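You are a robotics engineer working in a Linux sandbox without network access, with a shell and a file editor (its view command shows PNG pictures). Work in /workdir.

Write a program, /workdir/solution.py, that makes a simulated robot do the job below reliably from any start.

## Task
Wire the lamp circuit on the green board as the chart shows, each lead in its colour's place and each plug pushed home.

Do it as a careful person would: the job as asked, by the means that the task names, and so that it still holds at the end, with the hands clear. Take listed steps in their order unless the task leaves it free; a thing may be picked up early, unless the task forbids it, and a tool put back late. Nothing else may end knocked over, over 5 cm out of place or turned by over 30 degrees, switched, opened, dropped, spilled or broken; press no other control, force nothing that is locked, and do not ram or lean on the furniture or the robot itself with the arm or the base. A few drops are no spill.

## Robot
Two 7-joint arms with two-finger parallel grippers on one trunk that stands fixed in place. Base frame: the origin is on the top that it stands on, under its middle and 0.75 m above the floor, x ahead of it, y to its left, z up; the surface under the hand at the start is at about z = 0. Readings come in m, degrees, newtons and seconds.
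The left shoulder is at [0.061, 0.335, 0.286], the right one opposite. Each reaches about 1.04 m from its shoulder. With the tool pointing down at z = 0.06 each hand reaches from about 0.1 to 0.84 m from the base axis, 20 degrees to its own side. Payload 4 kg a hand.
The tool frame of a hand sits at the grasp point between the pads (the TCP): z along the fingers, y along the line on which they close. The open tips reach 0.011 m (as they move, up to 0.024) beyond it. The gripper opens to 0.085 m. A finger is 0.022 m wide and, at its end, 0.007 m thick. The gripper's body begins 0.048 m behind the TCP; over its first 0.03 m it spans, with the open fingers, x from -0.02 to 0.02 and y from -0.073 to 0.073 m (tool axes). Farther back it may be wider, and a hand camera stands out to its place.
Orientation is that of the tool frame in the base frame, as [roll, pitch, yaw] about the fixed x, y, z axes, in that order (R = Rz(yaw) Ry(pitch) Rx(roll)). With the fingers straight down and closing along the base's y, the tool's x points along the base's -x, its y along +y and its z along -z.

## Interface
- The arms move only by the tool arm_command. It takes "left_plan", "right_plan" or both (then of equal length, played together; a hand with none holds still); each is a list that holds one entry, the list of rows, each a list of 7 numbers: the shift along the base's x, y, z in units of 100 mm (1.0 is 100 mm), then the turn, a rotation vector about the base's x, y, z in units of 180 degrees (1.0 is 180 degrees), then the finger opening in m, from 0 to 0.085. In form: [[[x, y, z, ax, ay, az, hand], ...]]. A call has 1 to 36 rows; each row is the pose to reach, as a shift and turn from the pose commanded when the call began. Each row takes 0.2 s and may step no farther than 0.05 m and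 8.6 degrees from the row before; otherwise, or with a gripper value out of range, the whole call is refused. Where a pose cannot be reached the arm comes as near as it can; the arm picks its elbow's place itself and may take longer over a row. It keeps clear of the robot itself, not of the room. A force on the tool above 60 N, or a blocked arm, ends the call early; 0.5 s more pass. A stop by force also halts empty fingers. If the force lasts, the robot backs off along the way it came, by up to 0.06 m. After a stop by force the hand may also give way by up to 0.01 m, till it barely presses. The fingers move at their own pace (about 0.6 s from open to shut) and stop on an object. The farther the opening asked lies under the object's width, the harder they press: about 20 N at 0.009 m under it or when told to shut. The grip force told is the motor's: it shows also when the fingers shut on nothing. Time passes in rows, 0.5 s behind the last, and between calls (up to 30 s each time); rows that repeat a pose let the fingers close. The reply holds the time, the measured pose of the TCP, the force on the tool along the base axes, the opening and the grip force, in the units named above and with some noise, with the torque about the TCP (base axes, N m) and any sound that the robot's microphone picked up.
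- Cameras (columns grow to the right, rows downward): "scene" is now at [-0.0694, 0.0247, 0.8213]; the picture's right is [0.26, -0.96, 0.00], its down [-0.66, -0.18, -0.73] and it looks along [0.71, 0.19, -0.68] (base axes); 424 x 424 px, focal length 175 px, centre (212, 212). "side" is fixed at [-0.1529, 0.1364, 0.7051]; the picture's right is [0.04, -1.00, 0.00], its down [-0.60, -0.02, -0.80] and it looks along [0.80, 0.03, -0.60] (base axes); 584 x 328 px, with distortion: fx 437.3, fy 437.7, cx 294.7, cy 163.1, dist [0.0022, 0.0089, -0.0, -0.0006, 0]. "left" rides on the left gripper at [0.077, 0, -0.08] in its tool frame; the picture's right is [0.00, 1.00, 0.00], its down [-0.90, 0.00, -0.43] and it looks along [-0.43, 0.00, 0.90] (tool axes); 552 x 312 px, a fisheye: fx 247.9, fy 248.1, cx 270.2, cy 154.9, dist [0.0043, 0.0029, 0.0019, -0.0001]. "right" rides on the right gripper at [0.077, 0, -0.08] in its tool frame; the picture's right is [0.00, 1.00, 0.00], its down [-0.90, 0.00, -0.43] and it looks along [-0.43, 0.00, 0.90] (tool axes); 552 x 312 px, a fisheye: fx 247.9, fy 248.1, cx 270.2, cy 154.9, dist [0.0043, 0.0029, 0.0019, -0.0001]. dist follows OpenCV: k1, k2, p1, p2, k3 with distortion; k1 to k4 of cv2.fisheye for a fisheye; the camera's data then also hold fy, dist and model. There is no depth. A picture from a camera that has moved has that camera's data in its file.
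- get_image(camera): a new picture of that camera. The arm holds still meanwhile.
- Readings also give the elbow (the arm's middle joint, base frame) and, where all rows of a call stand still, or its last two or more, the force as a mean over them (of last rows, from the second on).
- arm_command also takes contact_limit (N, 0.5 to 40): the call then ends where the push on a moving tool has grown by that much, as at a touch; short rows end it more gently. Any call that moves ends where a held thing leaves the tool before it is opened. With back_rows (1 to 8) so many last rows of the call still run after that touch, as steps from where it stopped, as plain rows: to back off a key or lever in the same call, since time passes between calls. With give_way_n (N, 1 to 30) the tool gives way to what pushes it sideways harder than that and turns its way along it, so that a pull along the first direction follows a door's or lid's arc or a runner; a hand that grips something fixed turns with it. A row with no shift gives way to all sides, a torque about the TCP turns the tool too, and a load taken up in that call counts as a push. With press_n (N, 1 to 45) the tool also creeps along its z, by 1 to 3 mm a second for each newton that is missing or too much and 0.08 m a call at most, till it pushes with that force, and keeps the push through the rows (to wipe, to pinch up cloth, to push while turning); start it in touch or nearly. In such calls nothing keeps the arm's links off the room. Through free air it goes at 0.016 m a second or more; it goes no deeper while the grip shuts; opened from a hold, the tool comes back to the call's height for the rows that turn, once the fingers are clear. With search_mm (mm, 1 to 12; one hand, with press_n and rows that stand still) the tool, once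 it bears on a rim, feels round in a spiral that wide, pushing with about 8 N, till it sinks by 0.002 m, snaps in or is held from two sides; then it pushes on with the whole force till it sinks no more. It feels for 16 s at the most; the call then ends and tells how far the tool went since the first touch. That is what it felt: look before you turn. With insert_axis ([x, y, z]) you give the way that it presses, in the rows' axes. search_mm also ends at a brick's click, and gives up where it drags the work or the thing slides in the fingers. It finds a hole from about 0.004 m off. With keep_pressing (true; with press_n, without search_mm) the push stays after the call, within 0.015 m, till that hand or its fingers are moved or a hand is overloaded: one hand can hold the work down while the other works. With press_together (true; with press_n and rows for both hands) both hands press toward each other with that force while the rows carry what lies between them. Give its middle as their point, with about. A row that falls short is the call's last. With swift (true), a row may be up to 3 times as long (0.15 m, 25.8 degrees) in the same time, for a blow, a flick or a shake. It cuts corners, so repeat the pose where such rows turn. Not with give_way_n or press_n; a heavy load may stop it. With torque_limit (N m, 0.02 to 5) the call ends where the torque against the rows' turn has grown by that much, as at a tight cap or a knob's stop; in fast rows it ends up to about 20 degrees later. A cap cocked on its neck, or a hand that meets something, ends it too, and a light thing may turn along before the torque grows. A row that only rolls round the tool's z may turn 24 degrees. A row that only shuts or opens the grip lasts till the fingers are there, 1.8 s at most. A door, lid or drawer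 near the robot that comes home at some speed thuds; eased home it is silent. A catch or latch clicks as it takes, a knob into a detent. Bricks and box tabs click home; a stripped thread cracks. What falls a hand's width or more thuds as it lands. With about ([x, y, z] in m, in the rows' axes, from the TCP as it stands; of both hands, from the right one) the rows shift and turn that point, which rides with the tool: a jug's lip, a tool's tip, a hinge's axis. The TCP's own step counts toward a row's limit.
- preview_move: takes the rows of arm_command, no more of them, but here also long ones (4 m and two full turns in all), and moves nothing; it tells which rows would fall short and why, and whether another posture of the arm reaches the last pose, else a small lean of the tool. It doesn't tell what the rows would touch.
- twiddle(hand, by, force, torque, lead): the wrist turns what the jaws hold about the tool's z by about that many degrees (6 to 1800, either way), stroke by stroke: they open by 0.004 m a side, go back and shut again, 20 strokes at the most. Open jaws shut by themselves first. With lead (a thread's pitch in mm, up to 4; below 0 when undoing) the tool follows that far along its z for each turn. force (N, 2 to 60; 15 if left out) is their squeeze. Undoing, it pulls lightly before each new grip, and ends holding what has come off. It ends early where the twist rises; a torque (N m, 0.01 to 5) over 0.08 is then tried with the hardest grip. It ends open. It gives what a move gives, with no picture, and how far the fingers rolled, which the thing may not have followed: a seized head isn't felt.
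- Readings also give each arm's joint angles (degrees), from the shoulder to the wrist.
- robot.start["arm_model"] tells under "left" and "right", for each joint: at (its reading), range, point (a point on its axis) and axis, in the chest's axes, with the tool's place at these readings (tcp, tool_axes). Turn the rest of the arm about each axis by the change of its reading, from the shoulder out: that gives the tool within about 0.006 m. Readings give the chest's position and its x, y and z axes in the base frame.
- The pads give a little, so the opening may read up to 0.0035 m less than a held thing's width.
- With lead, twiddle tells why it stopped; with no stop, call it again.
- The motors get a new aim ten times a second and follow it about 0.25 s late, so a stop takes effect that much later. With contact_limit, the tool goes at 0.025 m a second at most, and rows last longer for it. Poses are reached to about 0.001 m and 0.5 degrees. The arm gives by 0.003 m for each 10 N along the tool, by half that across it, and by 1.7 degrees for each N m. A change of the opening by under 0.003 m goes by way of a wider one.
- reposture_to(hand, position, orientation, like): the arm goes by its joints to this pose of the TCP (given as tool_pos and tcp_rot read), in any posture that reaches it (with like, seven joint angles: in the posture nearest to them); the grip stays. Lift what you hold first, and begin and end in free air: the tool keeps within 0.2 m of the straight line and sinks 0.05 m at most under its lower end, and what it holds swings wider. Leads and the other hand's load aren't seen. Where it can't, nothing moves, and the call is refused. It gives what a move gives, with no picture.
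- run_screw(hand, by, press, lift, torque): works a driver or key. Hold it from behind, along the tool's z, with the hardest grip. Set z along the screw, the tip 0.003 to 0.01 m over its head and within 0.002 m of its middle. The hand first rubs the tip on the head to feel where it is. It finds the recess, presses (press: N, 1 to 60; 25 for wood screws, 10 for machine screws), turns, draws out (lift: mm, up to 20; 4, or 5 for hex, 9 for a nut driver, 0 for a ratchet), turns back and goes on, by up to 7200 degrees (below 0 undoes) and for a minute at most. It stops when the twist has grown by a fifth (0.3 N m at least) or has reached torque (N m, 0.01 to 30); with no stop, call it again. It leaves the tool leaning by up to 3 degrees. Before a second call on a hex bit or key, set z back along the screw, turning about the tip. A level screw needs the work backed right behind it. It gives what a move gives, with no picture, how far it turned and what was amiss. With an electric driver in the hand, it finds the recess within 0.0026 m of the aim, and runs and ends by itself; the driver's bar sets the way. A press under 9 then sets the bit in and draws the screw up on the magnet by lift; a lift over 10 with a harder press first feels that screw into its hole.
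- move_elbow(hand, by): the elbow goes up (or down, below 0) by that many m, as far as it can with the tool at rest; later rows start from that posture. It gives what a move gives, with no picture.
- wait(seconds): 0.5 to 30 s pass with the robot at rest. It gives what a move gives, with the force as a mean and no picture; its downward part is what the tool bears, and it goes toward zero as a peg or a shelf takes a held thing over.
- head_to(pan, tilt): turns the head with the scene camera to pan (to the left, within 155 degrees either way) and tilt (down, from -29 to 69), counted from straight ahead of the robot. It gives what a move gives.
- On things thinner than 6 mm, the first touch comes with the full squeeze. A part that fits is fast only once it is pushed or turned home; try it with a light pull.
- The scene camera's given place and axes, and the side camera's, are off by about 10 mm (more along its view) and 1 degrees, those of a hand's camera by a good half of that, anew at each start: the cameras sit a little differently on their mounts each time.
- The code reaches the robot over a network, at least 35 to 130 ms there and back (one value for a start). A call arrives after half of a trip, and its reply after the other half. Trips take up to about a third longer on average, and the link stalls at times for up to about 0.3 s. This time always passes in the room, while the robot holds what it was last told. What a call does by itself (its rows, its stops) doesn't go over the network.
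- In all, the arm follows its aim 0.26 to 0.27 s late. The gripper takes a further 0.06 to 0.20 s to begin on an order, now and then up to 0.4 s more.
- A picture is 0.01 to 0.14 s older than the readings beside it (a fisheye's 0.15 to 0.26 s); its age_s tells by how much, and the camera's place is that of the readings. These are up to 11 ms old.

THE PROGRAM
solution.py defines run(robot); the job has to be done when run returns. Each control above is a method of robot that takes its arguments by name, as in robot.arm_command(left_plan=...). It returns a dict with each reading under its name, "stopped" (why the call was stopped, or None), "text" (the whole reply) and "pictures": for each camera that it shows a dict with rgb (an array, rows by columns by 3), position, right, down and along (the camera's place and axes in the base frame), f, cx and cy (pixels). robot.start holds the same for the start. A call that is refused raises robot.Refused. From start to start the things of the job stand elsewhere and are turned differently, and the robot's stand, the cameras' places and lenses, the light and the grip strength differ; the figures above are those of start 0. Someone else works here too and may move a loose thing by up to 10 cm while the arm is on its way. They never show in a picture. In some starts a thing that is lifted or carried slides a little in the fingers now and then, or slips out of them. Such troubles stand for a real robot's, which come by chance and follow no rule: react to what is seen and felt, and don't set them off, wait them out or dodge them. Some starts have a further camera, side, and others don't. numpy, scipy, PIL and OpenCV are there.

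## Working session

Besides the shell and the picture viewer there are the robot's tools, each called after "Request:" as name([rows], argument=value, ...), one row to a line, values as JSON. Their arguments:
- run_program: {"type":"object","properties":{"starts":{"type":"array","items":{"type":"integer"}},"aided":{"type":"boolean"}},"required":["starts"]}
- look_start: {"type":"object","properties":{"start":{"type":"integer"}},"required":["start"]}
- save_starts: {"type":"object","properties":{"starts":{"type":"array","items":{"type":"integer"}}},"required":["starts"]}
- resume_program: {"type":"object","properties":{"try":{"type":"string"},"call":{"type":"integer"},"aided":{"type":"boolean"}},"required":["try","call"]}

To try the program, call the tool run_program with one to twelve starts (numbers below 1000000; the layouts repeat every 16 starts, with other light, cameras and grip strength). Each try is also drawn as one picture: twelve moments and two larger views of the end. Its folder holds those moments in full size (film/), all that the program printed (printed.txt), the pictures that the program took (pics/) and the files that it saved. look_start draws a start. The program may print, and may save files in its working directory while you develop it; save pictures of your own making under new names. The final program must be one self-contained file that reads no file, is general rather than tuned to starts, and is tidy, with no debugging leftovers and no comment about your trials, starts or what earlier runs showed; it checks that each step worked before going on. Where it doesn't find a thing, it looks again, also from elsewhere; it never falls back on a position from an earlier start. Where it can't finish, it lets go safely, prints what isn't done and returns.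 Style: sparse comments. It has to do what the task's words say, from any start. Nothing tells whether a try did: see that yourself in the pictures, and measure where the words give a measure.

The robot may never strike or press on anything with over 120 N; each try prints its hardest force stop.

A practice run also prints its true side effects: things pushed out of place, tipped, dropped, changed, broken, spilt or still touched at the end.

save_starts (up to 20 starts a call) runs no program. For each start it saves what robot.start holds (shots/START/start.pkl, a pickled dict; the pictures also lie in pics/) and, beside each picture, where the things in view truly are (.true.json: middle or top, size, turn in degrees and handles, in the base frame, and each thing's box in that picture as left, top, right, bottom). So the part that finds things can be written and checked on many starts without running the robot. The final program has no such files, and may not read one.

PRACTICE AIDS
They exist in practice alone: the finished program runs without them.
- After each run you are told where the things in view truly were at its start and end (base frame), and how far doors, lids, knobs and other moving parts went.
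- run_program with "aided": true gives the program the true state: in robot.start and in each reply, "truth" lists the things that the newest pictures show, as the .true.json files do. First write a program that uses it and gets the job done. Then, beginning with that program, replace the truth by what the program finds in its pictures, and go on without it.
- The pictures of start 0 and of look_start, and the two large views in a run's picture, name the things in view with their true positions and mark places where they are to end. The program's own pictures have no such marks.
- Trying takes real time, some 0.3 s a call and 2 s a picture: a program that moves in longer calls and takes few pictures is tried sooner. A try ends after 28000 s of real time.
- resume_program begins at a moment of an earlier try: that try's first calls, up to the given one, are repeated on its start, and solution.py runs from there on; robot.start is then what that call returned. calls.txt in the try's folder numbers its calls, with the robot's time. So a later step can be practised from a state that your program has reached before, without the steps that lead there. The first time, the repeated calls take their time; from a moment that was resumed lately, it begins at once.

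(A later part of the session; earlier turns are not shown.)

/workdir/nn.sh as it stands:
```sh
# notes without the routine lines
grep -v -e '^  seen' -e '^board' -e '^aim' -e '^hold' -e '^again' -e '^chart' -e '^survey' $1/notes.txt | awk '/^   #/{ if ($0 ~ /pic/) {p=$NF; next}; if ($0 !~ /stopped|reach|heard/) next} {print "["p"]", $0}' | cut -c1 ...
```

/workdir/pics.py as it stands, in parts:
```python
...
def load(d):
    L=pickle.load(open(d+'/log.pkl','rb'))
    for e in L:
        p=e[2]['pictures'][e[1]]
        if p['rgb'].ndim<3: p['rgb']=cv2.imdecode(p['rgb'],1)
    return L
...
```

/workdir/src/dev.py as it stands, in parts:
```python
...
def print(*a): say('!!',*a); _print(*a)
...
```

```bash
cd /workdir && ls runs/043_start248; cat runs/043_start248/printed.txt | head -40; sh nn.sh runs/043_start248 260 | head -80
```

```text
calls.txt
film
film.png
log.pkl
notes.txt
pics
printed.txt
solution.py
Trying again: stopped in row 10 (right hand): the force on the tool passed its limit at 407 N (the readings are from after the stop); the commanded pose is now the measured one.
Trying again: the red plug slipped out.
Trying again: the red plug slipped out.
Trying again: the red plug has moved.
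Trying again: the red plug lay awkwardly.
All six plugs are home.
[4] elbow 0.1274 0.1293 
[5] elbow 0.1253 0.129 
[6] == take yellow [-0.279 -0.028 -0.026] to B 
[6] elbow 0.1161 0.1303 
[7] elbow 0.1209 0.129 
[8] measured 0.99 1.0 [0.3874 0.2311 0.0062] -0.1295 [([0.388, 0.231, 0.006], 90), ([0.765, 0.421, 0.006], 90)]
[8] grasp (0.5, array([0.4024, 0.2389, 0.0258]), (-152.58016934942827, 45.0), 0.03) False 
[8] elbow 0.1191 0.1288 
[8]    #25 83.1 move l  [0.4107, 0.269, 0.077] [-154   36    0] F [-0.3, 0.3, -0.3] w 0.0292 0.0 q [ -3  48  -1  92 -14  74 164] e 0.5656  {'left hand out of reach, approached as far as the arm can': 'row 1'}
[8] elbow 0.1274 0.1286 
[8] elbow 0.127 0.1282 
[10]    #34 102.2 arm_ l {'contact_limit': 12} [0.548, 0.1923, 0.0421] [-108   45    0] F [0.4, 1.9, -0.6] w 0.0129 37.2 q [-10  59  -5  81 -39  68 139] e 0.5004 stopped in row 10 (right hand): the force on the tool passed its limit at 407 N (the readi {'stops
[10] !! Trying again: stopped in row 10 (right hand): the force on the tool passed its limit at 407 N (the readings are from after the stop); the commanded pose is now the measured one.
[10] elbow 0.1269 0.1285 
[10] elbow 0.1303 0.1303 
[10] elbow 0.1303 0.1291 
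[11] == take yellow [-0.284 -0.038 -0.026] to B 
[11] elbow 0.1303 0.1303 
[12] elbow 0.1282 0.129 
[13] measured 1.0 1.0 [0.3935 0.2213 0.0065] -0.1221 [([0.394, 0.221, 0.006], 90), ([0.721, 0.431, 0.006], 90)]
[13] grasp (0.5, array([0.4085, 0.2293, 0.0258]), (-151.9052925092379, 45.0), 0.03) False 
[13] elbow 0.1277 0.1288 
[13] elbow 0.1275 0.1287 
[13] elbow 0.1267 0.1284 
[15] elbow 0.1247 0.1269 
[15] freed 0.0832 [-0.07  0.11  0.03] 
[16] elbow 0.1303 0.1303 
[17] elbow 0.1303 0.1303 
[18] elbow 0.1303 0.1303 
[19] across red 0.0 [ True  True False False] 
[19] across yellow 0.0 [False False False False] 
[19] across blue 0.0 [False False False False] 
[19] spot -0.5 0.0 
[19]    #65 183.7 arm_ l {'contact_limit': 3.5} [0.5959, 0.4273, 0.0728] [-95 -45   0] F [-2.6, 0.99, 2.32] w 0.0134 32.7 q [37 60 42 90 13 45 74] e 0.4939 stopped in row 10 (left hand): the force on the tool changed by as much as was asked; the  {'stops so fa
[19] poke [-0.14  0.43 -3.98] [-2.6   0.99  2.32] 
[19]    #66 188.0 arm_ l {'contact_limit': 15} [0.5961, 0.4273, 0.0627] [-94 -45   0] F [-3.83, -2.0, 14.62] w 0.0134 33.0 q [37 61 42 89 13 44 73] e 0.4852 stopped in row 18 (left hand): the force on the tool changed by as much as was asked; the  {'heard': 's
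[19] pressed [-3.83 -2.   14.62] snap 
[19] front [0.1047 1.2402 0.0616] 
[20] close look 
[20] stands B 0.89 0.89 [-0.1  0.1  0.2] [([0.597, 0.446, 0.045], 1), ([0.797, 0.443, 0.006], 90)]
[20] elbow 0.1303 0.1303 
[20] elbow 0.1303 0.1291 
[21] == take yellow [ 0.146 -0.219 -0.026] to C 
[21] elbow 0.1303 0.1283 
[22] elbow 0.1239 0.119 
[23] measured 1.0 1.0 [0.7961 0.4431 0.0059] 0.8733 [([0.597, 0.446, 0.045], 1), ([0.797, 0.443, 0.006], 90)]
[23] grasp (0.0, array([0.7775, 0.4475, 0.0249]), (-13.430654333842, 50.0), 0.03) False 
[23] elbow 0.1211 0.12 
[23] elbow 0.1127 0.1198 
[23]    #80 212.2 move l  [0.7782, 0.4475, 0.0746] [-13  50   0] F [0.4, 0.4, 0.2] w 0.0303 0.0 q [ -23   54   -5   92 -112   24  140] e 0.5307  {'left hand out of reach, approached as far as the arm can': 'row 1', 'stops so far': '1, the hardest at 407 N'}
[23] elbow 0.1169 0.1183 
[25] elbow 0.1303 0.1292 
[26] elbow 0.1303 0.1288 
[27] elbow 0.1303 0.1282 
[28] across red 0.0 [False False False False] 
[28] across yellow 0.0 [False False False False] 
[28] across blue 0.0 [False False False False] 
[28] spot -0.5 0.0 
[28] poke [-0.39  0.74 -3.  ] [-0.24  0.8   1.36] 
[28]    #96 243.3 arm_ l {'contact_limit': 15} [0.632, 0.4783, 0.0644] [-59 -40   0] F [-3.52, -0.57, 12.01] w 0.0128 38.1 q [16 73 43 49 -5 84 68] e 0.4072  {'heard': 'snap', 'stops so far': '1, the hardest at 407 N'}
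[28] pressed [-3.52 -0.57 12.01] snap 
[28] front [-0.5789  0.9399 -0.0678] 
[29] close look 
[29] stands C 0.85 1.0 [-0.   0.1  0. ] [([0.597, 0.447, 0.045], 1), ([0.623, 0.495, 0.045], 0)]
[29] elbow 0.1303 0.1278 
[29] elbow 0.1303 0.1291 
[30] == take red [ 0.194 -0.281 -0.026] to A 
[30] elbow 0.1303 0.1278 
[31] elbow 0.1303 0.1289 
[32] measured 1.0 0.96 [0.8742 0.4397 0.0065] -0.4685 [([0.581, 0.134, 0.006], 90), ([0.875, 0.44, 0.006], 90)]
[32] grasp (0.0, array([0.861 , 0.4259, 0.0249]), (46.35095085709315, 50.0), 0.03) False 
[32] elbow 0.1303 0.1295 
[32] elbow 0.1303 0.1297 
[32] elbow 0.1303 0.1296 
[34] elbow 0.1303 0.1303 
[35] elbow 0.1303 0.1303 
[36] elbow 0.1303 0.1303 
[37] across red 0.0 [False False False False] 
[37] across yellow 0.0 [False False False False] 
[37] across blue 0.0 [False False False False] 
```

```bash
cd /workdir && sed -n 1,90p runs/043_start248/notes.txt | cut -c1-330; sed -n 1,40p runs/043_start248/calls.txt | cut -c1-250
```

```text
   #1 5.8 arm_ r  [0.3616, -0.3291, 0.2996] [180   0   0] F [-0.23, -0.17, 0.35] w 0.0848 0.1 q [ -66   37 -106  106   35   86  133] e 0.6224  
   #2 25.4 arm_ l  [0.4248, 0.5872, 0.3705] [165   0   0] F [0.13, -0.17, 0.43] w 0.0851 0.0 q [ -23   18   18   73   -5   89 -125] e 0.6866  
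   #3 28.2 arm_ l  [0.5994, 0.4138, 0.2918] [142   5   0] F [0.23, -0.22, -0.08] w 0.0851 0.1 q [  -2   36   10   58   -2   89 -131] e 0.6229  
   #4 pic left 0
   #5 34.7 arm_ l  [0.6728, 0.4865, 0.2222] [52  8  0] F [0.08, 0.1, -0.01] w 0.0851 0.1 q [-16  44  -9  58  12  73 -45] e 0.5898  
   #6 pic left 1
   #7 41.3 arm_ l  [0.6425, 0.381, 0.1824] [-38   5   0] F [-0.11, 0.04, 0.18] w 0.0851 0.0 q [-24  45 -34  70  22  68  29] e 0.5832  
   #8 pic left 2
   #9 47.1 arm_ l  [0.6702, 0.3897, 0.1515] [-98  -8   0] F [-0.11, -0.11, 0.2] w 0.0851 0.0 q [-18  54 -40  62  40  76  78] e 0.5377  
   #10 pic left 3
survey [0.5339 0.4644 0.032 ] 51.5203 [ 0.0002  0.0011  0.002  -0.0038 -0.0128 -0.0019] [(array([-0.14, -0.1 ,  0.  ]), np.float64(0.92)), (array([0.24, 0.05, 0.  ]), np.float64(0.89)), (array([-0.09, -0.09,  0.  ]), np.float64(0.81)), (array([0.02, 0.11, 0.  ]), np.float64(0.95))] 
   #11 52.0 arm_ l  [0.6707, 0.39, 0.1808] [-98  -8   0] F [0.08, 0.17, -0.23] w 0.0851 0.1 q [-18  52 -40  60  39  79  80] e 0.5493  
   #12 55.6 arm_ l  [0.5809, 0.4265, 0.2816] [-39 -24   0] F [-0.23, -0.27, 0.07] w 0.0851 0.0 q [-10  49 -24  45  32 110  34] e 0.5674  
   #13 pic left 4
chart [0.2959 0.5497 0.1457] {'-': 'blue', 'A': 'red', 'B': 'yellow', 'C': 'yellow', 'D': 'blue'} 
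   #14 60.2 arm_ l  [0.5316, 0.3654, 0.2514] [-38 -30   0] F [-0.1, -0.45, 0.3] w 0.0851 0.0 q [ -6  46 -26  59  30 107  22] e 0.5795  
elbow 0.1274 0.1293 
   #15 pic left 5
chart [0.2967 0.5508 0.146 ] {'-': 'blue', 'A': 'red', 'B': 'yellow', 'C': 'yellow', 'D': 'blue', '+': 'red'} 
   #16 65.0 arm_ l  [0.6686, 0.3593, 0.3124] [-38   3   0] F [0.55, 0.01, -0.04] w 0.0851 0.1 q [-14  46 -32  41  21  95  32] e 0.5796  
elbow 0.1253 0.129 
   #17 pic left 6
board [0.5342 0.464  0.032 ] 51.4819 0.9352 
  seen red 0.92 [ 0.196 -0.281 -0.026] -6 
  seen red 0.91 [-0.233 -0.241 -0.026] 174 
  seen yellow 0.94 [ 0.111 -0.207 -0.026] -11 
  seen yellow 0.84 [-0.279 -0.028 -0.026] 159 
  seen blue 0.94 [-0.18  -0.143 -0.026] 174 
  seen blue 0.92 [ 0.24  -0.096 -0.026] 4 
== take yellow [-0.279 -0.028 -0.026] to B 
   #18 73.4 arm_ l  [0.4925, 0.1619, 0.0996] [-150   28    0] F [-0.5, 0.4, 0.3] w 0.0395 0.1 q [-18  64 -60  77  28  79 111] e 0.4747  
   #19 74.2 arm_ l  [0.4926, 0.162, 0.0999] [-150   28    0] F [-0.05, 0.13, -0.21] w 0.0395 0.0 q [-18  64 -60  77  28  79 111] e 0.4747  
elbow 0.1161 0.1303 
   #20 76.1 move l  [0.4922, 0.1616, 0.0997] [-150   28    0] F [0.1, 1.7, 0.3] w 0.0395 0.1 q [ -7  53 -31  78   4  74 130] e 0.541  
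   #21 pic left 7
  seen yellow 1.0 [-0.275 -0.03  -0.026] 154 
   #22 78.8 arm_ l  [0.4185, 0.3001, 0.0791] [-155   28    0] F [-0.28, 0.33, -0.12] w 0.0395 0.1 q [-22  48 -31  96  10  67 145] e 0.5713  
elbow 0.1209 0.129 
   #23 pic left 8
measured 0.99 1.0 [0.3874 0.2311 0.0062] -0.1295 [([0.388, 0.231, 0.006], 90), ([0.765, 0.421, 0.006], 90)]
grasp (0.5, array([0.4024, 0.2389, 0.0258]), (-152.58016934942827, 45.0), 0.03) False 
   #24 81.2 arm_ l  [0.411, 0.2691, 0.0771] [-154   36    0] F [0.08, -0.01, -0.1] w 0.0292 0.0 q [-21  53 -32  91   6  73 144] e 0.542  
elbow 0.1191 0.1288 
   #25 83.1 move l  [0.4107, 0.269, 0.077] [-154   36    0] F [-0.3, 0.3, -0.3] w 0.0292 0.0 q [ -3  48  -1  92 -14  74 164] e 0.5656  {'left hand out of reach, approached as far as the arm can': 'row 1'}
   #26 85.0 arm_ l  [0.4027, 0.2371, 0.0759] [-152   45    0] F [-0.01, -0.39, -0.11] w 0.0292 0.0 q [ -4  53  -6  87 -15  80 160] e 0.536  
elbow 0.1274 0.1286 
   #27 86.8 arm_ l  [0.4024, 0.2398, 0.0447] [-153   45    0] F [0.09, -0.02, -0.35] w 0.0292 0.0 q [ -5  57  -6  87 -14  77 161] e 0.5158  
elbow 0.127 0.1282 
   #28 pic left 9
again [-0.4141  0.5848 -0.0009] 1.0 
   #29 89.1 arm_ l  [0.4029, 0.2393, 0.0258] [-153   45    0] F [-0.06, -0.27, -0.3] w 0.0292 0.0 q [ -5  59  -6  87 -14  76 161] e 0.5037  
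   #30 91.5 arm_ l  [0.4028, 0.2392, 0.0259] [-153   45    0] F [-0.05, 0.19, 0.47] w 0.0129 37.5 q [ -5  59  -6  87 -14  76 161] e 0.5007  
   #31 93.0 arm_ l  [0.4028, 0.2392, 0.0259] [-153   45    0] F [-0.22, -0.16, 0.07] w 0.0129 37.6 q [ -5  59  -6  87 -14  76 161] e 0.5007  
   #32 94.8 arm_ l  [0.4118, 0.2437, 0.0554] [-153   45    0] F [-0.33, -0.07, 0.55] w 0.0129 37.4 q [ -5  56  -6  85 -15  80 161] e 0.5184  
   #33 pic left 10
hold 0.91 0.89 [-0.01 -0.08  0.34] [0.3947 0.2356 0.0361] -0.0054 [([0.396, 0.235, 0.036], 90), ([0.765, 0.421, 0.006], 90)]
   #34 102.2 arm_ l {'contact_limit': 12} [0.548, 0.1923, 0.0421] [-108   45    0] F [0.4, 1.9, -0.6] w 0.0129 37.2 q [-10  59  -5  81 -39  68 139] e 0.5004 stopped in row 10 (right hand): the force on the tool passed its limit at 407 N (the readi {'stops so far': '1, the hardest at 407 N'}
!! Trying again: stopped in row 10 (right hand): the force on the tool passed its limit at 407 N (the readings are from after the stop); the commanded pose is now the measured one.
   #35 114.2 arm_ l {'contact_limit': 8} [0.4025, 0.2383, 0.0671] [-153   45    0] F [0.06, -0.09, -0.01] w 0.0129 37.4 q [ -5  54  -6  87 -14  80 160] e 0.53  {'stops so far': '1, the hardest at 407 N'}
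elbow 0.1269 0.1285 
   #36 117.2 arm_ l {'contact_limit': 8} [0.403, 0.2392, 0.028] [-153   45    0] F [-0.21, -0.38, -0.29] w 0.0129 37.4 q [ -4  59  -6  87 -15  76 161] e 0.503  {'stops so far': '1, the hardest at 407 N'}
   #37 118.9 arm_ l  [0.403, 0.2392, 0.028] [-153   45    0] F [-0.09, 0.12, 0.08] w 0.0262 0.0 q [ -4  59  -6  87 -15  76 161] e 0.503  {'stops so far': '1, the hardest at 407 N'}
   #38 120.9 arm_ l  [0.4284, 0.2503, 0.0571] [-153   45    0] F [0.2, 0.27, 0.19] w 0.0262 0.0 q [ -6  58  -6  81 -14  83 160] e 0.5103  {'stops so far': '1, the hardest at 407 N'}
   #39 123.4 arm_ l  [0.4294, 0.2506, 0.1789] [-153   15    0] F [0.03, 0.21, 0.09] w 0.0262 0.0 q [  3  27  -3  99  -8  67 150] e 0.6616  {'stops so far': '1, the hardest at 407 N'}
elbow 0.1303 0.1303 
   #40 128.4 arm_ l  [0.6671, 0.358, 0.3114] [-39   3   0] F [-0.23, 0.13, 0.29] w 0.0851 0.0 q [  6  43  26  44 -20  94  51] e 0.591  {'stops so far': '1, the hardest at 407 N'}
elbow 0.1303 0.1291 
   #41 pic left 11
board [0.5345 0.4643 0.032 ] 51.5694 0.9938 
  seen red 0.91 [ 0.195 -0.281 -0.026] -7 
  seen red 0.91 [-0.234 -0.241 -0.026] 178 
  seen yellow 0.94 [ 0.09  -0.167 -0.026] -12 
  seen yellow 0.83 [-0.284 -0.038 -0.026] 158 
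  seen yellow 0.64 [-0.157 -0.083 -0.026] 163 
  seen blue 0.94 [-0.183 -0.154 -0.026] -177 
  seen blue 0.91 [ 0.24  -0.096 -0.026] 3 
== take yellow [-0.284 -0.038 -0.026] to B 
   #42 137.1 arm_ l  [0.4967, 0.1543, 0.0996] [-150   28    0] F [1.0, 0.0, 0.6] w 0.0396 0.1 q [  7  50  -5  77 -15  75 145] e 0.5621  {'stops so far': '1, the hardest at 407 N'}
   #43 137.9 arm_ l  [0.4968, 0.154, 0.1] [-150   28    0] F [-0.19, -0.19, -0.3] w 0.0396 0.0 q [  7  50  -5  77 -15  75 145] e 0.5621  {'stops so far': '1, the hardest at 407 N'}
elbow 0.1303 0.1303 
   #44 pic left 12
  seen yellow 1.0 [-0.28  -0.04  -0.026] 158 
  seen yellow 0.73 [-0.156 -0.027 -0.026] -2 
   #45 141.2 arm_ l  [0.4185, 0.2927, 0.0803] [-150   28    0] F [-0.22, 0.21, -0.01] w 0.0396 0.0 q [ -7  43  -4  98 -10  65 160] e 0.5946  {'stops so far': '1, the hardest at 407 N'}
elbow 0.1282 0.129 
   #46 pic left 13
measured 1.0 1.0 [0.3935 0.2213 0.0065] -0.1221 [([0.394, 0.221, 0.006], 90), ([0.721, 0.431, 0.006], 90)]
grasp (0.5, array([0.4085, 0.2293, 0.0258]), (-151.9052925092379, 45.0), 0.03) False 
   #47 143.5 arm_ l  [0.414, 0.2605, 0.0783] [-151   36    0] F [-0.03, 0.2, -0.04] w 0.0297 0.0 q [ -6  48  -6  92 -12  73 159] e 0.5663  {'stops so far': '1, the hardest at 407 N'}
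elbow 0.1277 0.1288 
1 5.8 s arm_command
2 25.4 s arm_command
3 28.2 s arm_command
4 28.3 s get_image
5 34.7 s arm_command
6 34.8 s get_image
7 41.3 s arm_command
8 41.4 s get_image
9 47.1 s arm_command
10 47.2 s get_image
11 52.0 s arm_command
12 55.6 s arm_command
13 55.8 s get_image
14 60.2 s arm_command
15 60.3 s get_image
16 65.0 s arm_command
17 65.1 s get_image
18 73.4 s arm_command
19 74.2 s arm_command
20 76.1 s move_elbow
21 76.2 s get_image
22 78.8 s arm_command
23 78.9 s get_image
24 81.2 s arm_command
25 83.1 s move_elbow
26 85.0 s arm_command
27 86.8 s arm_command
28 86.9 s get_image
29 89.1 s arm_command
30 91.5 s arm_command
31 93.0 s arm_command
32 94.8 s arm_command
33 94.9 s get_image
34 102.2 s arm_command
35 114.2 s arm_command
36 117.2 s arm_command
37 118.9 s arm_command
38 120.9 s arm_command
39 123.4 s arm_command
40 128.4 s arm_command
```

View /workdir/runs/043_start248/film.png

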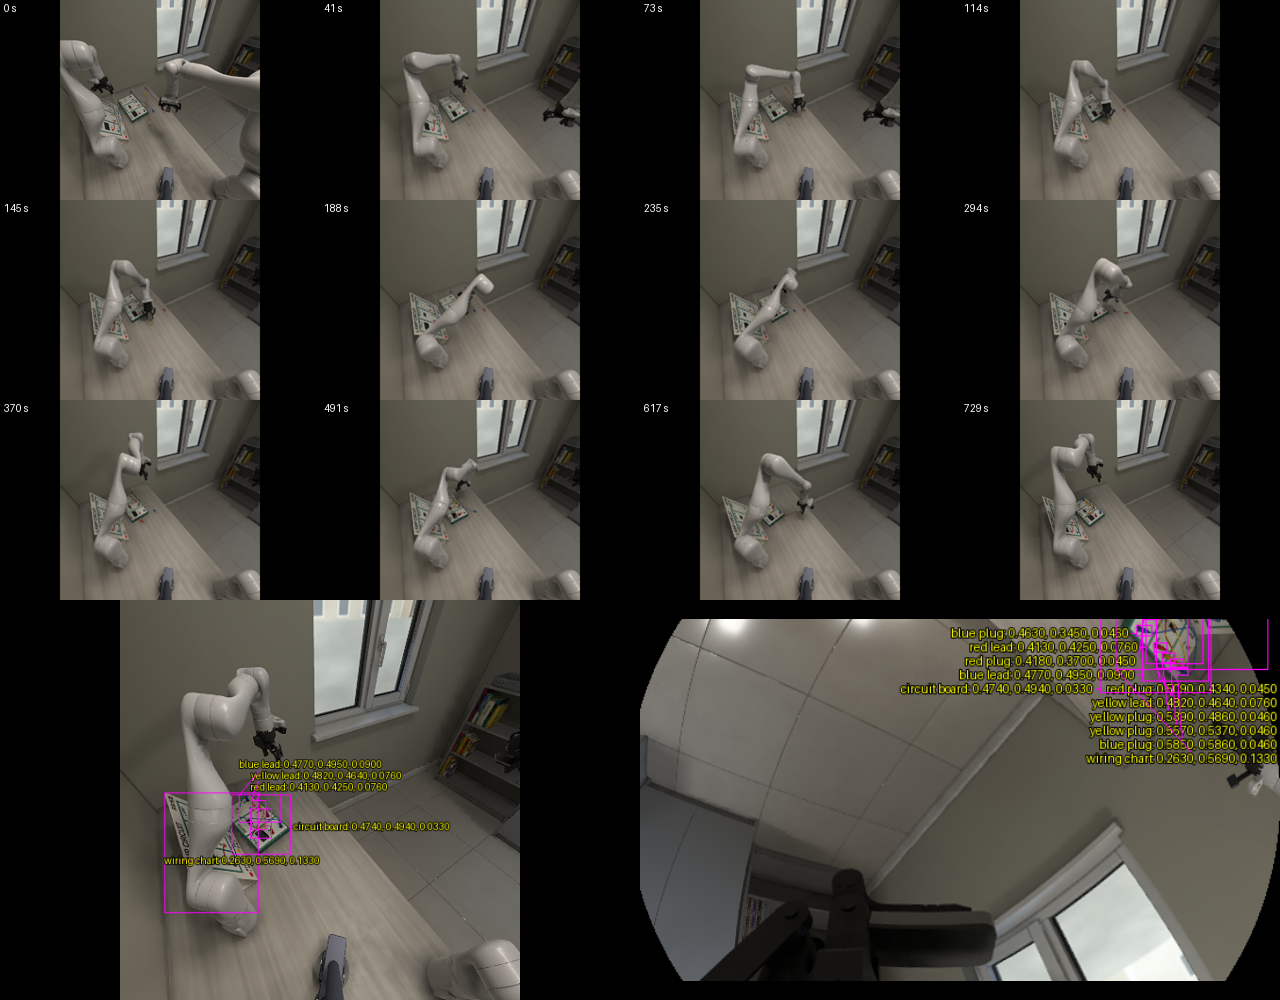

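```bash
cd /workdir && python3 - <<'E'
import pickle,numpy as np
L=pickle.load(open('runs/043_start248/log.pkl','rb'))
for i,(n,cam,r,s) in enumerate(L[:16]):
    print(i,n,r['time'],r['right_tool_pos'],r['right_tcp_rot'],r['right_joint angles'],r['right_elbow'],r['right_wrist_force'])
print(L[-1][2]['right_tool_pos'],L[-1][2]['right_joint angles'])
import glob
st=pickle.load(open('shots/0/start.pkl','rb'))
print(st['arm_model']['right'])
E
cat runs/043_start248/printed.txt | tail -3; ls runs/043_start248/film shots | head -40
```

```text
0 4 28.2 [0.3617, -0.329, 0.2996] [180.0, 0.0, 180.0] [-65.5, 37.0, -106.0, 106.2, 35.4, 86.4, 133.2] [0.1525, -0.563, 0.6224] [-0.3, 0.1, 0.2]
1 6 34.7 [0.3616, -0.329, 0.2996] [180.0, 0.0, 180.0] [-65.5, 37.0, -106.0, 106.2, 35.4, 86.4, 133.2] [0.1525, -0.563, 0.6224] [0.1, 0.1, -1.3]
2 8 41.3 [0.3617, -0.329, 0.2996] [180.0, 0.0, 180.0] [-65.5, 37.0, -106.0, 106.2, 35.4, 86.4, 133.2] [0.1525, -0.563, 0.6224] [0.4, 0.2, -0.1]
3 10 47.1 [0.3616, -0.329, 0.2996] [180.0, 0.0, 180.0] [-65.5, 37.0, -106.0, 106.2, 35.5, 86.4, 133.2] [0.1525, -0.563, 0.6224] [-0.1, 0.5, -0.8]
4 13 55.6 [0.3617, -0.329, 0.2996] [180.0, 0.0, 180.0] [-65.5, 37.0, -106.0, 106.2, 35.5, 86.4, 133.2] [0.1525, -0.563, 0.6224] [0.1, 0.5, 0.1]
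5 15 60.2 [0.3617, -0.329, 0.2996] [180.0, 0.0, 180.0] [-65.5, 37.0, -106.0, 106.2, 35.5, 86.4, 133.2] [0.1525, -0.563, 0.6224] [0.0, 0.2, 0.1]
6 17 65.0 [0.3617, -0.329, 0.2996] [180.0, 0.0, 180.0] [-65.5, 37.0, -106.0, 106.2, 35.5, 86.4, 133.2] [0.1525, -0.563, 0.6224] [0.9, -1.3, -0.2]
7 21 76.1 [0.3617, -0.329, 0.2996] [180.0, 0.0, 180.0] [-65.5, 37.0, -106.0, 106.2, 35.5, 86.4, 133.2] [0.1525, -0.563, 0.6224] [-0.3, -0.3, -0.2]
8 23 78.8 [0.3617, -0.3289, 0.2997] [180.0, 0.0, 180.0] [-65.5, 37.0, -106.0, 106.2, 35.5, 86.4, 133.2] [0.1525, -0.563, 0.6224] [0.3, 0.0, 0.4]
9 28 86.8 [0.3617, -0.329, 0.2996] [180.0, 0.0, 180.0] [-65.5, 37.0, -106.0, 106.2, 35.5, 86.4, 133.2] [0.1525, -0.563, 0.6224] [0.0, -0.2, 0.2]
10 33 94.8 [0.3617, -0.329, 0.2996] [180.0, 0.0, 180.0] [-65.5, 37.0, -106.0, 106.2, 35.5, 86.4, 133.2] [0.1525, -0.563, 0.6224] [0.2, -1.0, -0.4]
11 41 128.4 [0.4442, -0.3053, 0.5219] [163.0, 15.8, 168.6] [-65.8, 33.8, -118.9, 71.0, 35.1, 98.5, 133.4] [0.1413, -0.5464, 0.6369] [0.0, 0.6, 0.4]
12 44 137.9 [0.4442, -0.3053, 0.5219] [163.0, 15.8, 168.6] [-65.8, 33.8, -118.9, 71.0, 35.1, 98.5, 133.4] [0.1413, -0.5464, 0.6369] [0.5, -0.2, 0.6]
13 46 141.2 [0.4442, -0.3052, 0.5219] [163.0, 15.8, 168.6] [-65.8, 33.7, -118.9, 71.0, 35.1, 98.5, 133.4] [0.1413, -0.5464, 0.6369] [-0.7, 0.7, -0.2]
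14 50 147.2 [0.4442, -0.3053, 0.5219] [163.0, 15.8, 168.6] [-65.8, 33.8, -118.9, 71.0, 35.1, 98.5, 133.4] [0.1413, -0.5464, 0.6369] [-0.1, -0.6, -0.3]
15 55 154.8 [0.4442, -0.3053, 0.5219] [163.0, 15.8, 168.6] [-65.8, 33.8, -118.9, 71.0, 35.1, 98.5, 133.4] [0.1413, -0.5464, 0.6369] [0.1, -0.1, 0.8]
[0.4442, -0.3053, 0.5218] [-65.8, 33.8, -118.9, 71.0, 35.2, 98.6, 133.4]
{'at': [46.69, 25.62, -3.94, 80.57, 1.77, 73.85, 129.26], 'range': [[-175.0, 175.0], [-126.0, 126.0], [-175.0, 175.0], [2.0, 145.0], [-175.0, 175.0], [-117.0, 117.0], [-175.0, 175.0]], 'point': [[0.06, -0.33, -0.1283], [0.0639, -0.3337, 0.0], [0.131, -0.2719, 0.1897], [0.1885, -0.2016, 0.3796], [0.3103, -0.0425, 0.3219], [0.3745, 0.0364, 0.2924], [0.3744, 0.0366, 0.125]], 'axis': [[0.0, 0.0, 1.0], [-0.7276, 0.686, 0.0], [-0.2967, -0.3147, -0.9017], [-0.7685, 0.6392, 0.0298], [-0.6079, -0.7438, 0.278], [-0.7743, 0.6329, 0.0001], [-0.0001, -0.0002, 1.0]], 'slides': [False, False, False, False, False, False, False], 'tcp': [0.3744, 0.0366, -0.0171], 'tool_axes': [[-1.0, 0.0, -0.0001], [0.0, 1.0, 0.0002], [0.0001, 0.0002, -1.0]]}
Trying again: the red plug has moved.
Trying again: the red plug lay awkwardly.
All six plugs are home.
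runs/043_start248/film:
00_0s.png
01_41s.png
02_73s.png
03_114s.png
04_145s.png
05_188s.png
06_235s.png
07_294s.png
08_370s.png
09_491s.png
10_617s.png
11_729s.png

shots:
0
1
10
100
101
102
103
104
105
106
107
108
109
11
110
111
112
113
114
115
116
117
118
119
12
```

```bash
cd /workdir && python3 - <<'E'
import pickle,numpy as np,glob,os
rows=[]
for f in sorted(glob.glob('runs/*/notes.txt')):
    l=open(f).readline()
    if 'arm_ r' in l:
        print(f.split('/')[1], l[l.index('['):].strip()[:170])
E
```

```text
007_start0 [0.3602, -0.3297, 0.2984] [180   0   0] F [0.0, -0.21, -0.38] w 0.0853 0.0 q [ -69   31 -102  106   31   82  141]
007_start4 [0.3579, -0.3307, 0.3005] [180   0   0] F [-0.29, -0.27, 0.03] w 0.0854 0.0 q [ -69   33 -104  107   32   84  138]
008_start0 [0.3598, -0.33, 0.2985] [180   0   0] F [0.03, -0.21, -0.4] w 0.0853 0.0 q [ -69   31 -102  107   31   82  141]
009_start0 [0.3602, -0.3297, 0.2984] [180   0   0] F [0.0, -0.21, -0.38] w 0.0853 0.0 q [ -69   31 -102  106   31   82  141]
010_start1 [0.3591, -0.3302, 0.2999] [180   0   0] F [0.08, -0.23, 0.01] w 0.0855 0.0 q [ 75  -5  72 110   5  72 175]
010_start2 [0.3603, -0.3309, 0.3011] [180   0   0] F [-0.08, -0.22, -0.08] w 0.0855 0.2 q [ -69   31 -102  106   31   82  141]
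010_start3 [0.3594, -0.3298, 0.3003] [180   0   0] F [0.22, -0.12, 0.0] w 0.0853 0.1 q [ -68   33 -103  106   32   83  139]
010_start4 [0.3579, -0.3307, 0.3005] [180   0   0] F [-0.29, -0.27, 0.03] w 0.0854 0.0 q [ -69   33 -104  107   32   84  138]
010_start5 [0.36, -0.33, 0.3002] [180   0   0] F [0.09, -0.01, 0.22] w 0.0852 0.1 q [ -70   30 -102  106   30   82  142]
010_start8 [0.3599, -0.3292, 0.3002] [180   0   0] F [-0.09, -0.3, 0.12] w 0.0853 0.1 q [ -69   31 -102  106   31   82  140]
011_start10 [0.3597, -0.3302, 0.3001] [180   0   0] F [-0.04, -0.11, -0.1] w 0.0851 0.1 q [ 75  -5  72 109   5  72 175]
011_start11 [0.3597, -0.33, 0.2997] [180   0   0] F [0.22, -0.46, 0.13] w 0.0851 0.1 q [ 76  -5  73 110   5  72 175]
011_start12 [0.3585, -0.3276, 0.2975] [180   0   0] F [-0.14, -0.3, -0.04] w 0.0852 0.1 q [-72  26 -98 107  26  78 147]
011_start13 [0.3601, -0.3294, 0.3003] [180   0   0] F [-0.23, 0.03, 0.38] w 0.0853 0.1 q [ 111    4  118  109   -3   72 -172]
011_start14 [0.3601, -0.3309, 0.2992] [180   0   0] F [-0.07, -0.32, 0.18] w 0.0852 0.0 q [ -71   28 -100  106   28   80  144]
011_start15 [0.3621, -0.3295, 0.2987] [180   0   0] F [-0.03, 0.12, 0.14] w 0.0853 0.0 q [ -67   34 -104  106   33   84  137]
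011_start6 [0.3599, -0.3307, 0.3002] [180   0   0] F [0.29, -0.29, -0.23] w 0.0849 0.0 q [ 79  -6  75 109   6  72 174]
011_start7 [0.3593, -0.3309, 0.3] [180   0   0] F [-0.22, -0.06, 0.43] w 0.0851 0.0 q [ -68   33 -104  106   32   84  138]
011_start9 [0.3595, -0.3283, 0.3003] [180   0   0] F [0.38, -0.29, -0.14] w 0.0849 0.1 q [ 75  -5  72 109   5  72 175]
012_start14 [0.3601, -0.3309, 0.2992] [180   0   0] F [-0.07, -0.32, 0.18] w 0.0852 0.0 q [ -71   28 -100  106   28   80  144]
012_start15 [0.3621, -0.3292, 0.2987] [180   0   0] F [-0.03, 0.11, 0.14] w 0.0853 0.0 q [ -67   34 -104  106   34   84  136]
012_start4 [0.3583, -0.3307, 0.3005] [180   0   0] F [-0.28, -0.25, 0.02] w 0.0854 0.0 q [ -69   33 -104  106   32   84  138]
012_start8 [0.3599, -0.3292, 0.3002] [180   0   0] F [-0.09, -0.3, 0.12] w 0.0853 0.1 q [ -69   31 -102  106   31   82  140]
012_start9 [0.3594, -0.3284, 0.3005] [180   0   0] F [0.29, -0.25, -0.05] w 0.0849 0.1 q [ 74  -5  71 109   4  72 176]
013_start20 [0.3598, -0.3281, 0.2992] [180   0   0] F [-0.26, -0.37, -0.32] w 0.085 0.0 q [ -68   33 -103  106   32   83  138]
013_start22 [0.3594, -0.3297, 0.2988] [180   0   0] F [-0.03, -0.31, -0.12] w 0.0851 0.1 q [ -68   33 -103  107   32   83  139]
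013_start23 [0.3608, -0.3312, 0.2995] [180   0   0] F [-0.23, -0.16, -0.2] w 0.0852 0.1 q [ -69   31 -102  106   31   82  141]
013_start25 [0.36, -0.3299, 0.3] [180   0   0] F [-0.01, -0.4, 0.1] w 0.0852 0.1 q [ -68   33 -104  106   32   84  138]
013_start26 [0.3601, -0.3293, 0.299] [-180    0    0] F [0.24, -0.22, -0.48] w 0.0848 0.0 q [ 80  -6  76 110   6  72 174]
013_start27 [0.3606, -0.3292, 0.3003] [180   0   0] F [-0.29, -0.18, -0.29] w 0.0853 0.1 q [ 75  -5  72 109   5  72 175]
013_start28 [0.3589, -0.3299, 0.3] [180   0   0] F [-0.25, -0.23, -0.12] w 0.0854 0.1 q [ -70   31 -102  106   30   82  141]
013_start29 [0.3605, -0.3283, 0.3007] [180   0   0] F [-0.39, 0.25, 0.14] w 0.085 0.1 q [  77   29  112  109  -27   83 -139]
013_start30 [0.359, -0.3305, 0.3] [180   0   0] F [0.1, -0.25, 0.03] w 0.0854 0.0 q [ -66   37 -107  106   35   86  133]
013_start31 [0.36, -0.3298, 0.3005] [180   0   0] F [0.05, -0.45, -0.34] w 0.0852 0.1 q [ 76  -5  72 109   5  72 175]
014_start23 [0.3608, -0.3307, 0.2992] [180   0   0] F [-0.22, -0.18, -0.24] w 0.0852 0.1 q [ -69   31 -102  106   31   82  141]
014_start26 [0.3597, -0.3295, 0.2994] [-180    0    0] F [0.2, -0.24, -0.47] w 0.0848 0.0 q [ 79  -6  75 110   6  72 174]
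015_start27 [0.3605, -0.3285, 0.3] [180   0   0] F [-0.1, -0.47, -0.19] w 0.0853 0.1 q [ 76  -5  73 109   5  72 175]
016_start32 [0.3598, -0.3295, 0.2993] [180   0   0] F [-0.25, -0.46, -0.03] w 0.0853 0.1 q [ -67   35 -105  106   34   85  135]
016_start33 [0.3599, -0.3299, 0.2996] [180   0   0] F [0.08, -0.46, -0.03] w 0.0852 0.0 q [ -69   32 -103  106   32   83  139]
016_start34 [0.3587, -0.3289, 0.2993] [180   0   0] F [-0.09, -0.35, 0.06] w 0.0852 0.1 q [ -70   30 -102  107   30   82  141]
016_start35 [0.3586, -0.3294, 0.2997] [180   0   0] F [-0.22, -0.4, -0.06] w 0.0854 0.0 q [ -71   29 -101  106   29   81  143]
016_start36 [0.3593, -0.3293, 0.2994] [180   0   0] F [0.32, -0.04, -0.2] w 0.0852 0.1 q [ 74  -5  71 110   5  72 175]
016_start37 [0.3578, -0.3291, 0.3002] [180   0   0] F [-0.04, -0.75, -0.09] w 0.0852 0.0 q [ -66   37 -107  107   35   86  133]
016_start39 [0.3594, -0.3305, 0.3] [180   0   0] F [-0.12, -0.25, 0.16] w 0.0852 0.2 q [ 75  -5  72 110   5  72 175]
016_start40 [0.359, -0.3312, 0.3002] [180   0   0] F [0.01, -0.24, 0.14] w 0.0853 0.1 q [ -68   34 -104  106   33   84  138]
016_start41 [0.3598, -0.3303, 0.2998] [180   0   0] F [-0.05, -0.35, 0.16] w 0.0852 0.0 q [ -70   30 -102  106   30   82  142]
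016_start43 [0.3605, -0.3303, 0.3] [180   0   0] F [0.13, -0.2, 0.27] w 0.0851 0.1 q [ -70   29 -101  106   29   81  143]
020_start101 [0.3606, -0.331, 0.3003] [180   0   0] F [-0.23, -0.62, -0.2] w 0.0852 0.1 q [ -66   38 -107  106   36   87  133]
020_start2 [0.3605, -0.3307, 0.3009] [180   0   0] F [-0.05, -0.23, -0.12] w 0.0855 0.2 q [ -69   31 -102  106   31   82  141]
020_start36 [0.3593, -0.3293, 0.2994] [180   0   0] F [0.32, -0.04, -0.2] w 0.0852 0.1 q [ 74  -5  71 110   5  72 175]
020_start8 [0.36, -0.3292, 0.3003] [180   0   0] F [-0.06, -0.3, 0.09] w 0.0853 0.1 q [ -69   31 -102  106   31   82  140]
021_start0 [0.3602, -0.3297, 0.2984] [180   0   0] F [0.0, -0.21, -0.38] w 0.0853 0.0 q [ -69   31 -102  106   31   82  141]
021_start13 [0.3601, -0.3294, 0.3003] [180   0   0] F [-0.23, 0.03, 0.38] w 0.0853 0.1 q [ 111    4  118  109   -3   72 -172]
021_start9 [0.3592, -0.3288, 0.3002] [180   0   0] F [0.35, -0.27, -0.06] w 0.0849 0.1 q [ 75  -5  72 109   5  72 175]
022_start44 [0.3593, -0.3295, 0.2996] [180   0   0] F [-0.02, -0.18, 0.08] w 0.0852 0.0 q [ 75  -5  72 110   5  72 175]
022_start45 [0.3592, -0.3316, 0.2982] [180   0   0] F [-0.45, 0.36, 0.09] w 0.085 0.0 q [ 100    6  110  110   -6   72 -168]
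022_start46 [0.361, -0.3314, 0.301] [180   0   0] F [-0.14, -0.48, -0.22] w 0.0849 0.0 q [ -69   32 -103  106   32   83  139]
022_start47 [0.3597, -0.3293, 0.2999] [180   0   0] F [-0.11, -0.04, 0.0] w 0.0853 0.2 q [ -67   36 -105  106   34   85  135]
022_start48 [0.3598, -0.3306, 0.2999] [180   0   0] F [-0.3, -0.37, 0.06] w 0.0856 0.0 q [ 75  -5  72 110   5  72 176]
022_start49 [0.3594, -0.3306, 0.2998] [180   0   0] F [-0.16, -0.49, -0.13] w 0.0853 0.1 q [ -68   33 -104  106   32   84  138]
022_start50 [0.3596, -0.3306, 0.2997] [180   0   0] F [0.08, -0.04, -0.27] w 0.0852 0.0 q [ -66   38 -107  106   36   87  133]
022_start51 [0.3596, -0.3313, 0.2998] [180   0   0] F [0.29, -0.16, 0.12] w 0.0853 0.0 q [ -68   33 -104  106   32   83  138]
022_start53 [0.3596, -0.3303, 0.2993] [-180    0    0] F [0.31, -0.17, -0.15] w 0.0851 0.0 q [ 76  -5  73 110   5  72 175]
022_start54 [0.3597, -0.3295, 0.2995] [-180    0    0] F [0.22, -0.08, -0.25] w 0.0853 0.1 q [ 76  -5  73 110   5  72 176]
022_start56 [0.3597, -0.3301, 0.3016] [180   0   0] F [0.36, -0.41, 0.26] w 0.085 0.0 q [ -70   29 -101  106   29   81  143]
022_start58 [0.3605, -0.3302, 0.3] [180   0   0] F [-0.01, 0.01, -0.24] w 0.0852 0.1 q [-71  28 -99 106  28  80 145]
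029_start1603 [0.3602, -0.33, 0.3004] [180   0   0] F [-0.01, -0.08, -0.33] w 0.0852 0.0 q [ -68   32 -103  106   32   83  139]
029_start1619 [0.3606, -0.3312, 0.2999] [180   0   0] F [0.0, -0.21, -0.15] w 0.0854 0.1 q [ 77  -5  74 109   5  72 176]
029_start1635 [0.36, -0.3291, 0.2995] [-180    0    0] F [0.25, -0.22, -0.18] w 0.0853 0.0 q [ 76  -5  73 110   5  72 176]
029_start1651 [0.3604, -0.3313, 0.3013] [180   0   0] F [-0.02, -0.29, -0.08] w 0.0852 0.1 q [ -68   34 -104  106   33   84  137]
029_start1667 [0.3611, -0.3304, 0.2995] [180   0   0] F [0.08, -0.28, 0.06] w 0.0851 0.0 q [ -69   32 -102  106   31   83  140]
029_start1683 [0.3605, -0.3306, 0.2993] [180   0   0] F [0.32, -0.01, -0.14] w 0.0852 0.0 q [ -68   33 -103  106   32   83  138]
029_start1699 [0.359, -0.3302, 0.2994] [180   0   0] F [0.01, -0.25, -0.08] w 0.0852 0.0 q [ -69   33 -104  106   32   83  138]
029_start1715 [0.36, -0.3318, 0.3] [180   0   0] F [0.15, -0.2, 0.25] w 0.0854 0.1 q [ -69   32 -102  106   31   82  140]
029_start1731 [0.3597, -0.3294, 0.3007] [180   0   0] F [0.4, -0.43, -0.31] w 0.0852 0.0 q [ 76  -5  73 109   5  72 175]
029_start1747 [0.3594, -0.3303, 0.3004] [180   0   0] F [0.12, -0.44, 0.09] w 0.0852 0.1 q [ -68   33 -104  106   32   83  138]
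029_start1763 [0.3605, -0.3303, 0.2996] [180   0   0] F [0.14, -0.53, -0.39] w 0.0855 0.0 q [ 77  -5  74 109   5  72 175]
029_start1779 [0.3583, -0.3297, 0.2994] [180   0   0] F [-0.08, 0.07, 0.06] w 0.0852 0.0 q [ -67   36 -106  107   34   86  134]
031_start160 [0.3598, -0.3306, 0.3003] [180   0   0] F [-0.14, -0.68, -0.39] w 0.0853 0.0 q [ 75  -5  72 109   5  72 176] e 0.7064
031_start161 [0.3597, -0.328, 0.2993] [180   0   0] F [-0.05, -0.53, -0.29] w 0.0852 0.1 q [ 76  -5  72 110   5  72 175] e 0.704
031_start163 [0.3602, -0.3299, 0.2988] [-180    0    0] F [0.1, -0.78, -0.34] w 0.085 0.0 q [ 77  -5  73 110   5  72 175] e 0.7038
031_start165 [0.3597, -0.3298, 0.3003] [180   0   0] F [-0.14, -0.02, 0.19] w 0.0851 0.0 q [ -69   32 -103  106   32   83  139] e 0.6471
031_start167 [0.3601, -0.3293, 0.301] [180   0   0] F [-0.26, -0.6, -0.33] w 0.0852 0.0 q [ 76  -5  73 109   5  72 175] e 0.7047
031_start168 [0.3606, -0.3296, 0.2999] [180   0   0] F [-0.05, -0.4, -0.35] w 0.0852 0.1 q [ -66   36 -106  106   35   86  134] e 0.6278
031_start169 [0.3591, -0.3299, 0.2997] [180   0   0] F [-0.21, 0.03, -0.04] w 0.0853 0.1 q [ -68   34 -104  106   33   84  137] e 0.6387
031_start170 [0.359, -0.33, 0.2996] [180   0   0] F [-0.03, -0.21, -0.02] w 0.085 0.1 q [ -68   33 -104  106   32   83  138] e 0.6446
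031_start171 [0.3609, -0.3291, 0.2993] [180   0   0] F [0.32, -0.14, -0.35] w 0.0851 0.0 q [ 77  -5  74 110   5  72 175] e 0.7052
031_start172 [0.3597, -0.3309, 0.2994] [180   0   0] F [0.11, -0.19, 0.46] w 0.0852 0.0 q [ -66   38 -107  106   36   87  132] e 0.6217
031_start173 [0.358, -0.328, 0.301] [180   0   0] F [-0.33, 0.02, 0.29] w 0.0852 0.0 q [  78   29  112  110  -27   83 -139] e 0.65
031_start174 [0.3594, -0.3318, 0.301] [180   0   0] F [0.11, -0.26, 0.03] w 0.0851 0.0 q [ 75  -5  72 109   5  72 175] e 0.7044
036_start178 [0.3589, -0.3313, 0.2999] [180   0   0] F [-0.1, -0.19, 0.12] w 0.0851 0.0 q [ -70   30 -102  106   30   81  142] e 0.6525
036_start179 [0.3602, -0.3296, 0.3011] [180   0   0] F [-0.08, -0.16, 0.15] w 0.0852 0.0 q [ -68   33 -104  106   32   84  138] e 0.642
036_start180 [0.359, -0.3301, 0.2994] [180   0   0] F [-0.14, -0.48, 0.31] w 0.0852 0.0 q [ -68   33 -104  106   32   84  138] e 0.6423
036_start182 [0.3609, -0.331, 0.3015] [180   0   0] F [0.27, -0.24, 0.28] w 0.0851 0.1 q [ -67   35 -105  106   34   85  136] e 0.6356
036_start184 [0.3593, -0.3311, 0.2993] [180   0   0] F [-0.4, -0.4, 0.17] w 0.0854 0.0 q [ -67   37 -106  107   35   86  134] e 0.6248
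036_start185 [0.3603, -0.3275, 0.3] [180   0   0] F [-0.12, -0.37, 0.33] w 0.0853 0.0 q [ -68   33 -103  106   32   83  138] e 0.6412
036_start186 [0.3585, -0.3314, 0.3001] [180   0   0] F [-0.04, 0.03, 0.14] w 0.0851 0.0 q [ 76  -6  73 110   6  72 175] e 0.705
036_start187 [0.3598, -0.3305, 0.3002] [180   0   0] F [-0.37, 0.31, 0.06] w 0.0853 0.1 q [  80   25  110  110  -23   80 -144] e 0.6658
036_start188 [0.3592, -0.3294, 0.3008] [180   0   0] F [0.36, -0.31, 0.07] w 0.0852 0.1 q [ 74  -5  70 109   5  72 176] e 0.7092
036_start191 [0.3595, -0.329, 0.2993] [180   0   0] F [-0.12, -0.16, -0.05] w 0.0854 0.1 q [ -67   36 -106  107   34   85  135] e 0.629
036_start194 [0.3596, -0.3307, 0.2999] [180   0   0] F [0.05, -0.22, -0.03] w 0.0853 0.0 q [ 75  -5  72 109   5  72 176] e 0.7045
036_start207 [0.3603, -0.3303, 0.3001] [180   0   0] F [0.12, -0.08, 0.28] w 0.0854 0.0 q [ -68   33 -104  106   32   84  138] e 0.6431
038_start208 [0.3592, -0.33, 0.3002] [180   0   0] F [0.04, -0.34, -0.02] w 0.0853 0.0 q [ 74  -5  71 110   5  72 175] e 0.7075
038_start209 [0.3603, -0.3313, 0.3004] [180   0   0] F [-0.29, 0.2, 0.27] w 0.0854 0.1 q [ -71   28 -100  106   28   80  145] e 0.6595
038_start213 [0.3604, -0.3301, 0.2999] [180   0   0] F [0.15, -0.23, 0.18] w 0.0853 0.0 q [ -69   32 -103  106   32   83  139] e 0.6452
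038_start215 [0.3598, -0.3302, 0.2986] [180   0   0] F [0.24, -0.16, -0.27] w 0.0849 0.0 q [ -69   32 -102  107   31   82  140] e 0.6474
038_start216 [0.3599, -0.3303, 0.3] [180   0   0] F [0.42, -0.53, 0.15] w 0.0853 0.0 q [ 77  -5  73 110   5  72 175] e 0.7039
038_start218 [0.3601, -0.3307, 0.301] [180   0   0] F [-0.11, 0.06, -0.05] w 0.0852 0.1 q [ 75  -5  72 109   5  72 176] e 0.7049
038_start219 [0.3584, -0.3295, 0.3] [180   0   0] F [0.04, -0.1, -0.36] w 0.0852 0.0 q [ 75  -5  71 110   5  72 175] e 0.7055
038_start220 [0.3598, -0.33, 0.2998] [180   0   0] F [0.14, -0.47, -0.29] w 0.0855 0.0 q [ 75  -5  72 110   5  72 175] e 0.7085
038_start221 [0.3588, -0.3302, 0.2996] [180   0   0] F [-0.28, 0.0, 0.53] w 0.0854 0.0 q [  77   29  112  110  -27   83 -139] e 0.6508
038_start222 [0.3597, -0.3296, 0.3] [180   0   0] F [0.34, -0.04, -0.13] w 0.0853 0.1 q [ 76  -5  72 109   5  72 175] e 0.7047
038_start226 [0.3593, -0.3306, 0.3002] [180   0   0] F [-0.15, 0.01, 0.07] w 0.0849 0.0 q [ 75  -5  72 110   5  72 175] e 0.7063
038_start233 [0.3598, -0.3296, 0.2998] [180   0   0] F [-0.28, 0.14, 0.14] w 0.0856 0.1 q [ -68   33 -104  106   33   84  138] e 0.6423
041_start243 [0.3603, -0.3292, 0.3] [180   0   0] F [0.13, -0.16, -0.46] w 0.0851 0.1 q [ 75  -5  72 109   5  72 175] e 0.7039
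041_start249 [0.3595, -0.3312, 0.2993] [180   0   0] F [0.45, -0.67, -0.05] w 0.0851 0.0 q [ 74  -5  72 110   5  72 176] e 0.7072
042_start191 [0.3598, -0.3287, 0.2991] [180   0   0] F [-0.1, -0.18, -0.06] w 0.0854 0.1 q [ -66   36 -106  107   34   85  134] e 0.628
042_start243 [0.3603, -0.3292, 0.3] [180   0   0] F [0.13, -0.16, -0.46] w 0.0851 0.1 q [ 75  -5  72 109   5  72 175] e 0.7039
042_start249 [0.3593, -0.3311, 0.2994] [180   0   0] F [0.39, -0.74, 0.04] w 0.0851 0.0 q [ 75  -5  72 110   5  72 175] e 0.7062
043_start240 [0.3606, -0.3301, 0.2991] [180   0   0] F [0.09, -0.24, -0.1] w 0.0855 0.1 q [ -71   28 -100  106   28   80  144] e 0.6595
043_start241 [0.3589, -0.3322, 0.3003] [180   0   0] F [-0.07, -0.37, -0.22] w 0.085 0.0 q [ 75  -5  72 110   5  72 175] e 0.7024
043_start242 [0.36, -0.3302, 0.2998] [180   0   0] F [0.13, -0.34, 0.42] w 0.0853 0.1 q [-71  27 -99 106  27  80 145] e 0.6598
043_start244 [0.3602, -0.331, 0.3019] [180   0   0] F [-0.04, -0.3, -0.18] w 0.0853 0.1 q [ 75  -5  72 109   5  72 175] e 0.707
043_start245 [0.3633, -0.3287, 0.3001] [180   0   0] F [0.25, -0.26, 0.1] w 0.0852 0.1 q [-70  26 -98 106  27  79 146] e 0.6636
043_start246 [0.3597, -0.3307, 0.3002] [180   0   0] F [0.21, -0.3, 0.12] w 0.0853 0.1 q [ -68   33 -103  106   32   83  138] e 0.643
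043_start247 [0.3604, -0.3285, 0.2997] [180   0   0] F [0.14, -0.43, 0.04] w 0.0852 0.1 q [ -65   39 -107  106   37   88  131] e 0.6192
043_start248 [0.3616, -0.3291, 0.2996] [180   0   0] F [-0.23, -0.17, 0.35] w 0.0848 0.1 q [ -66   37 -106  106   35   86  133] e 0.6224
```

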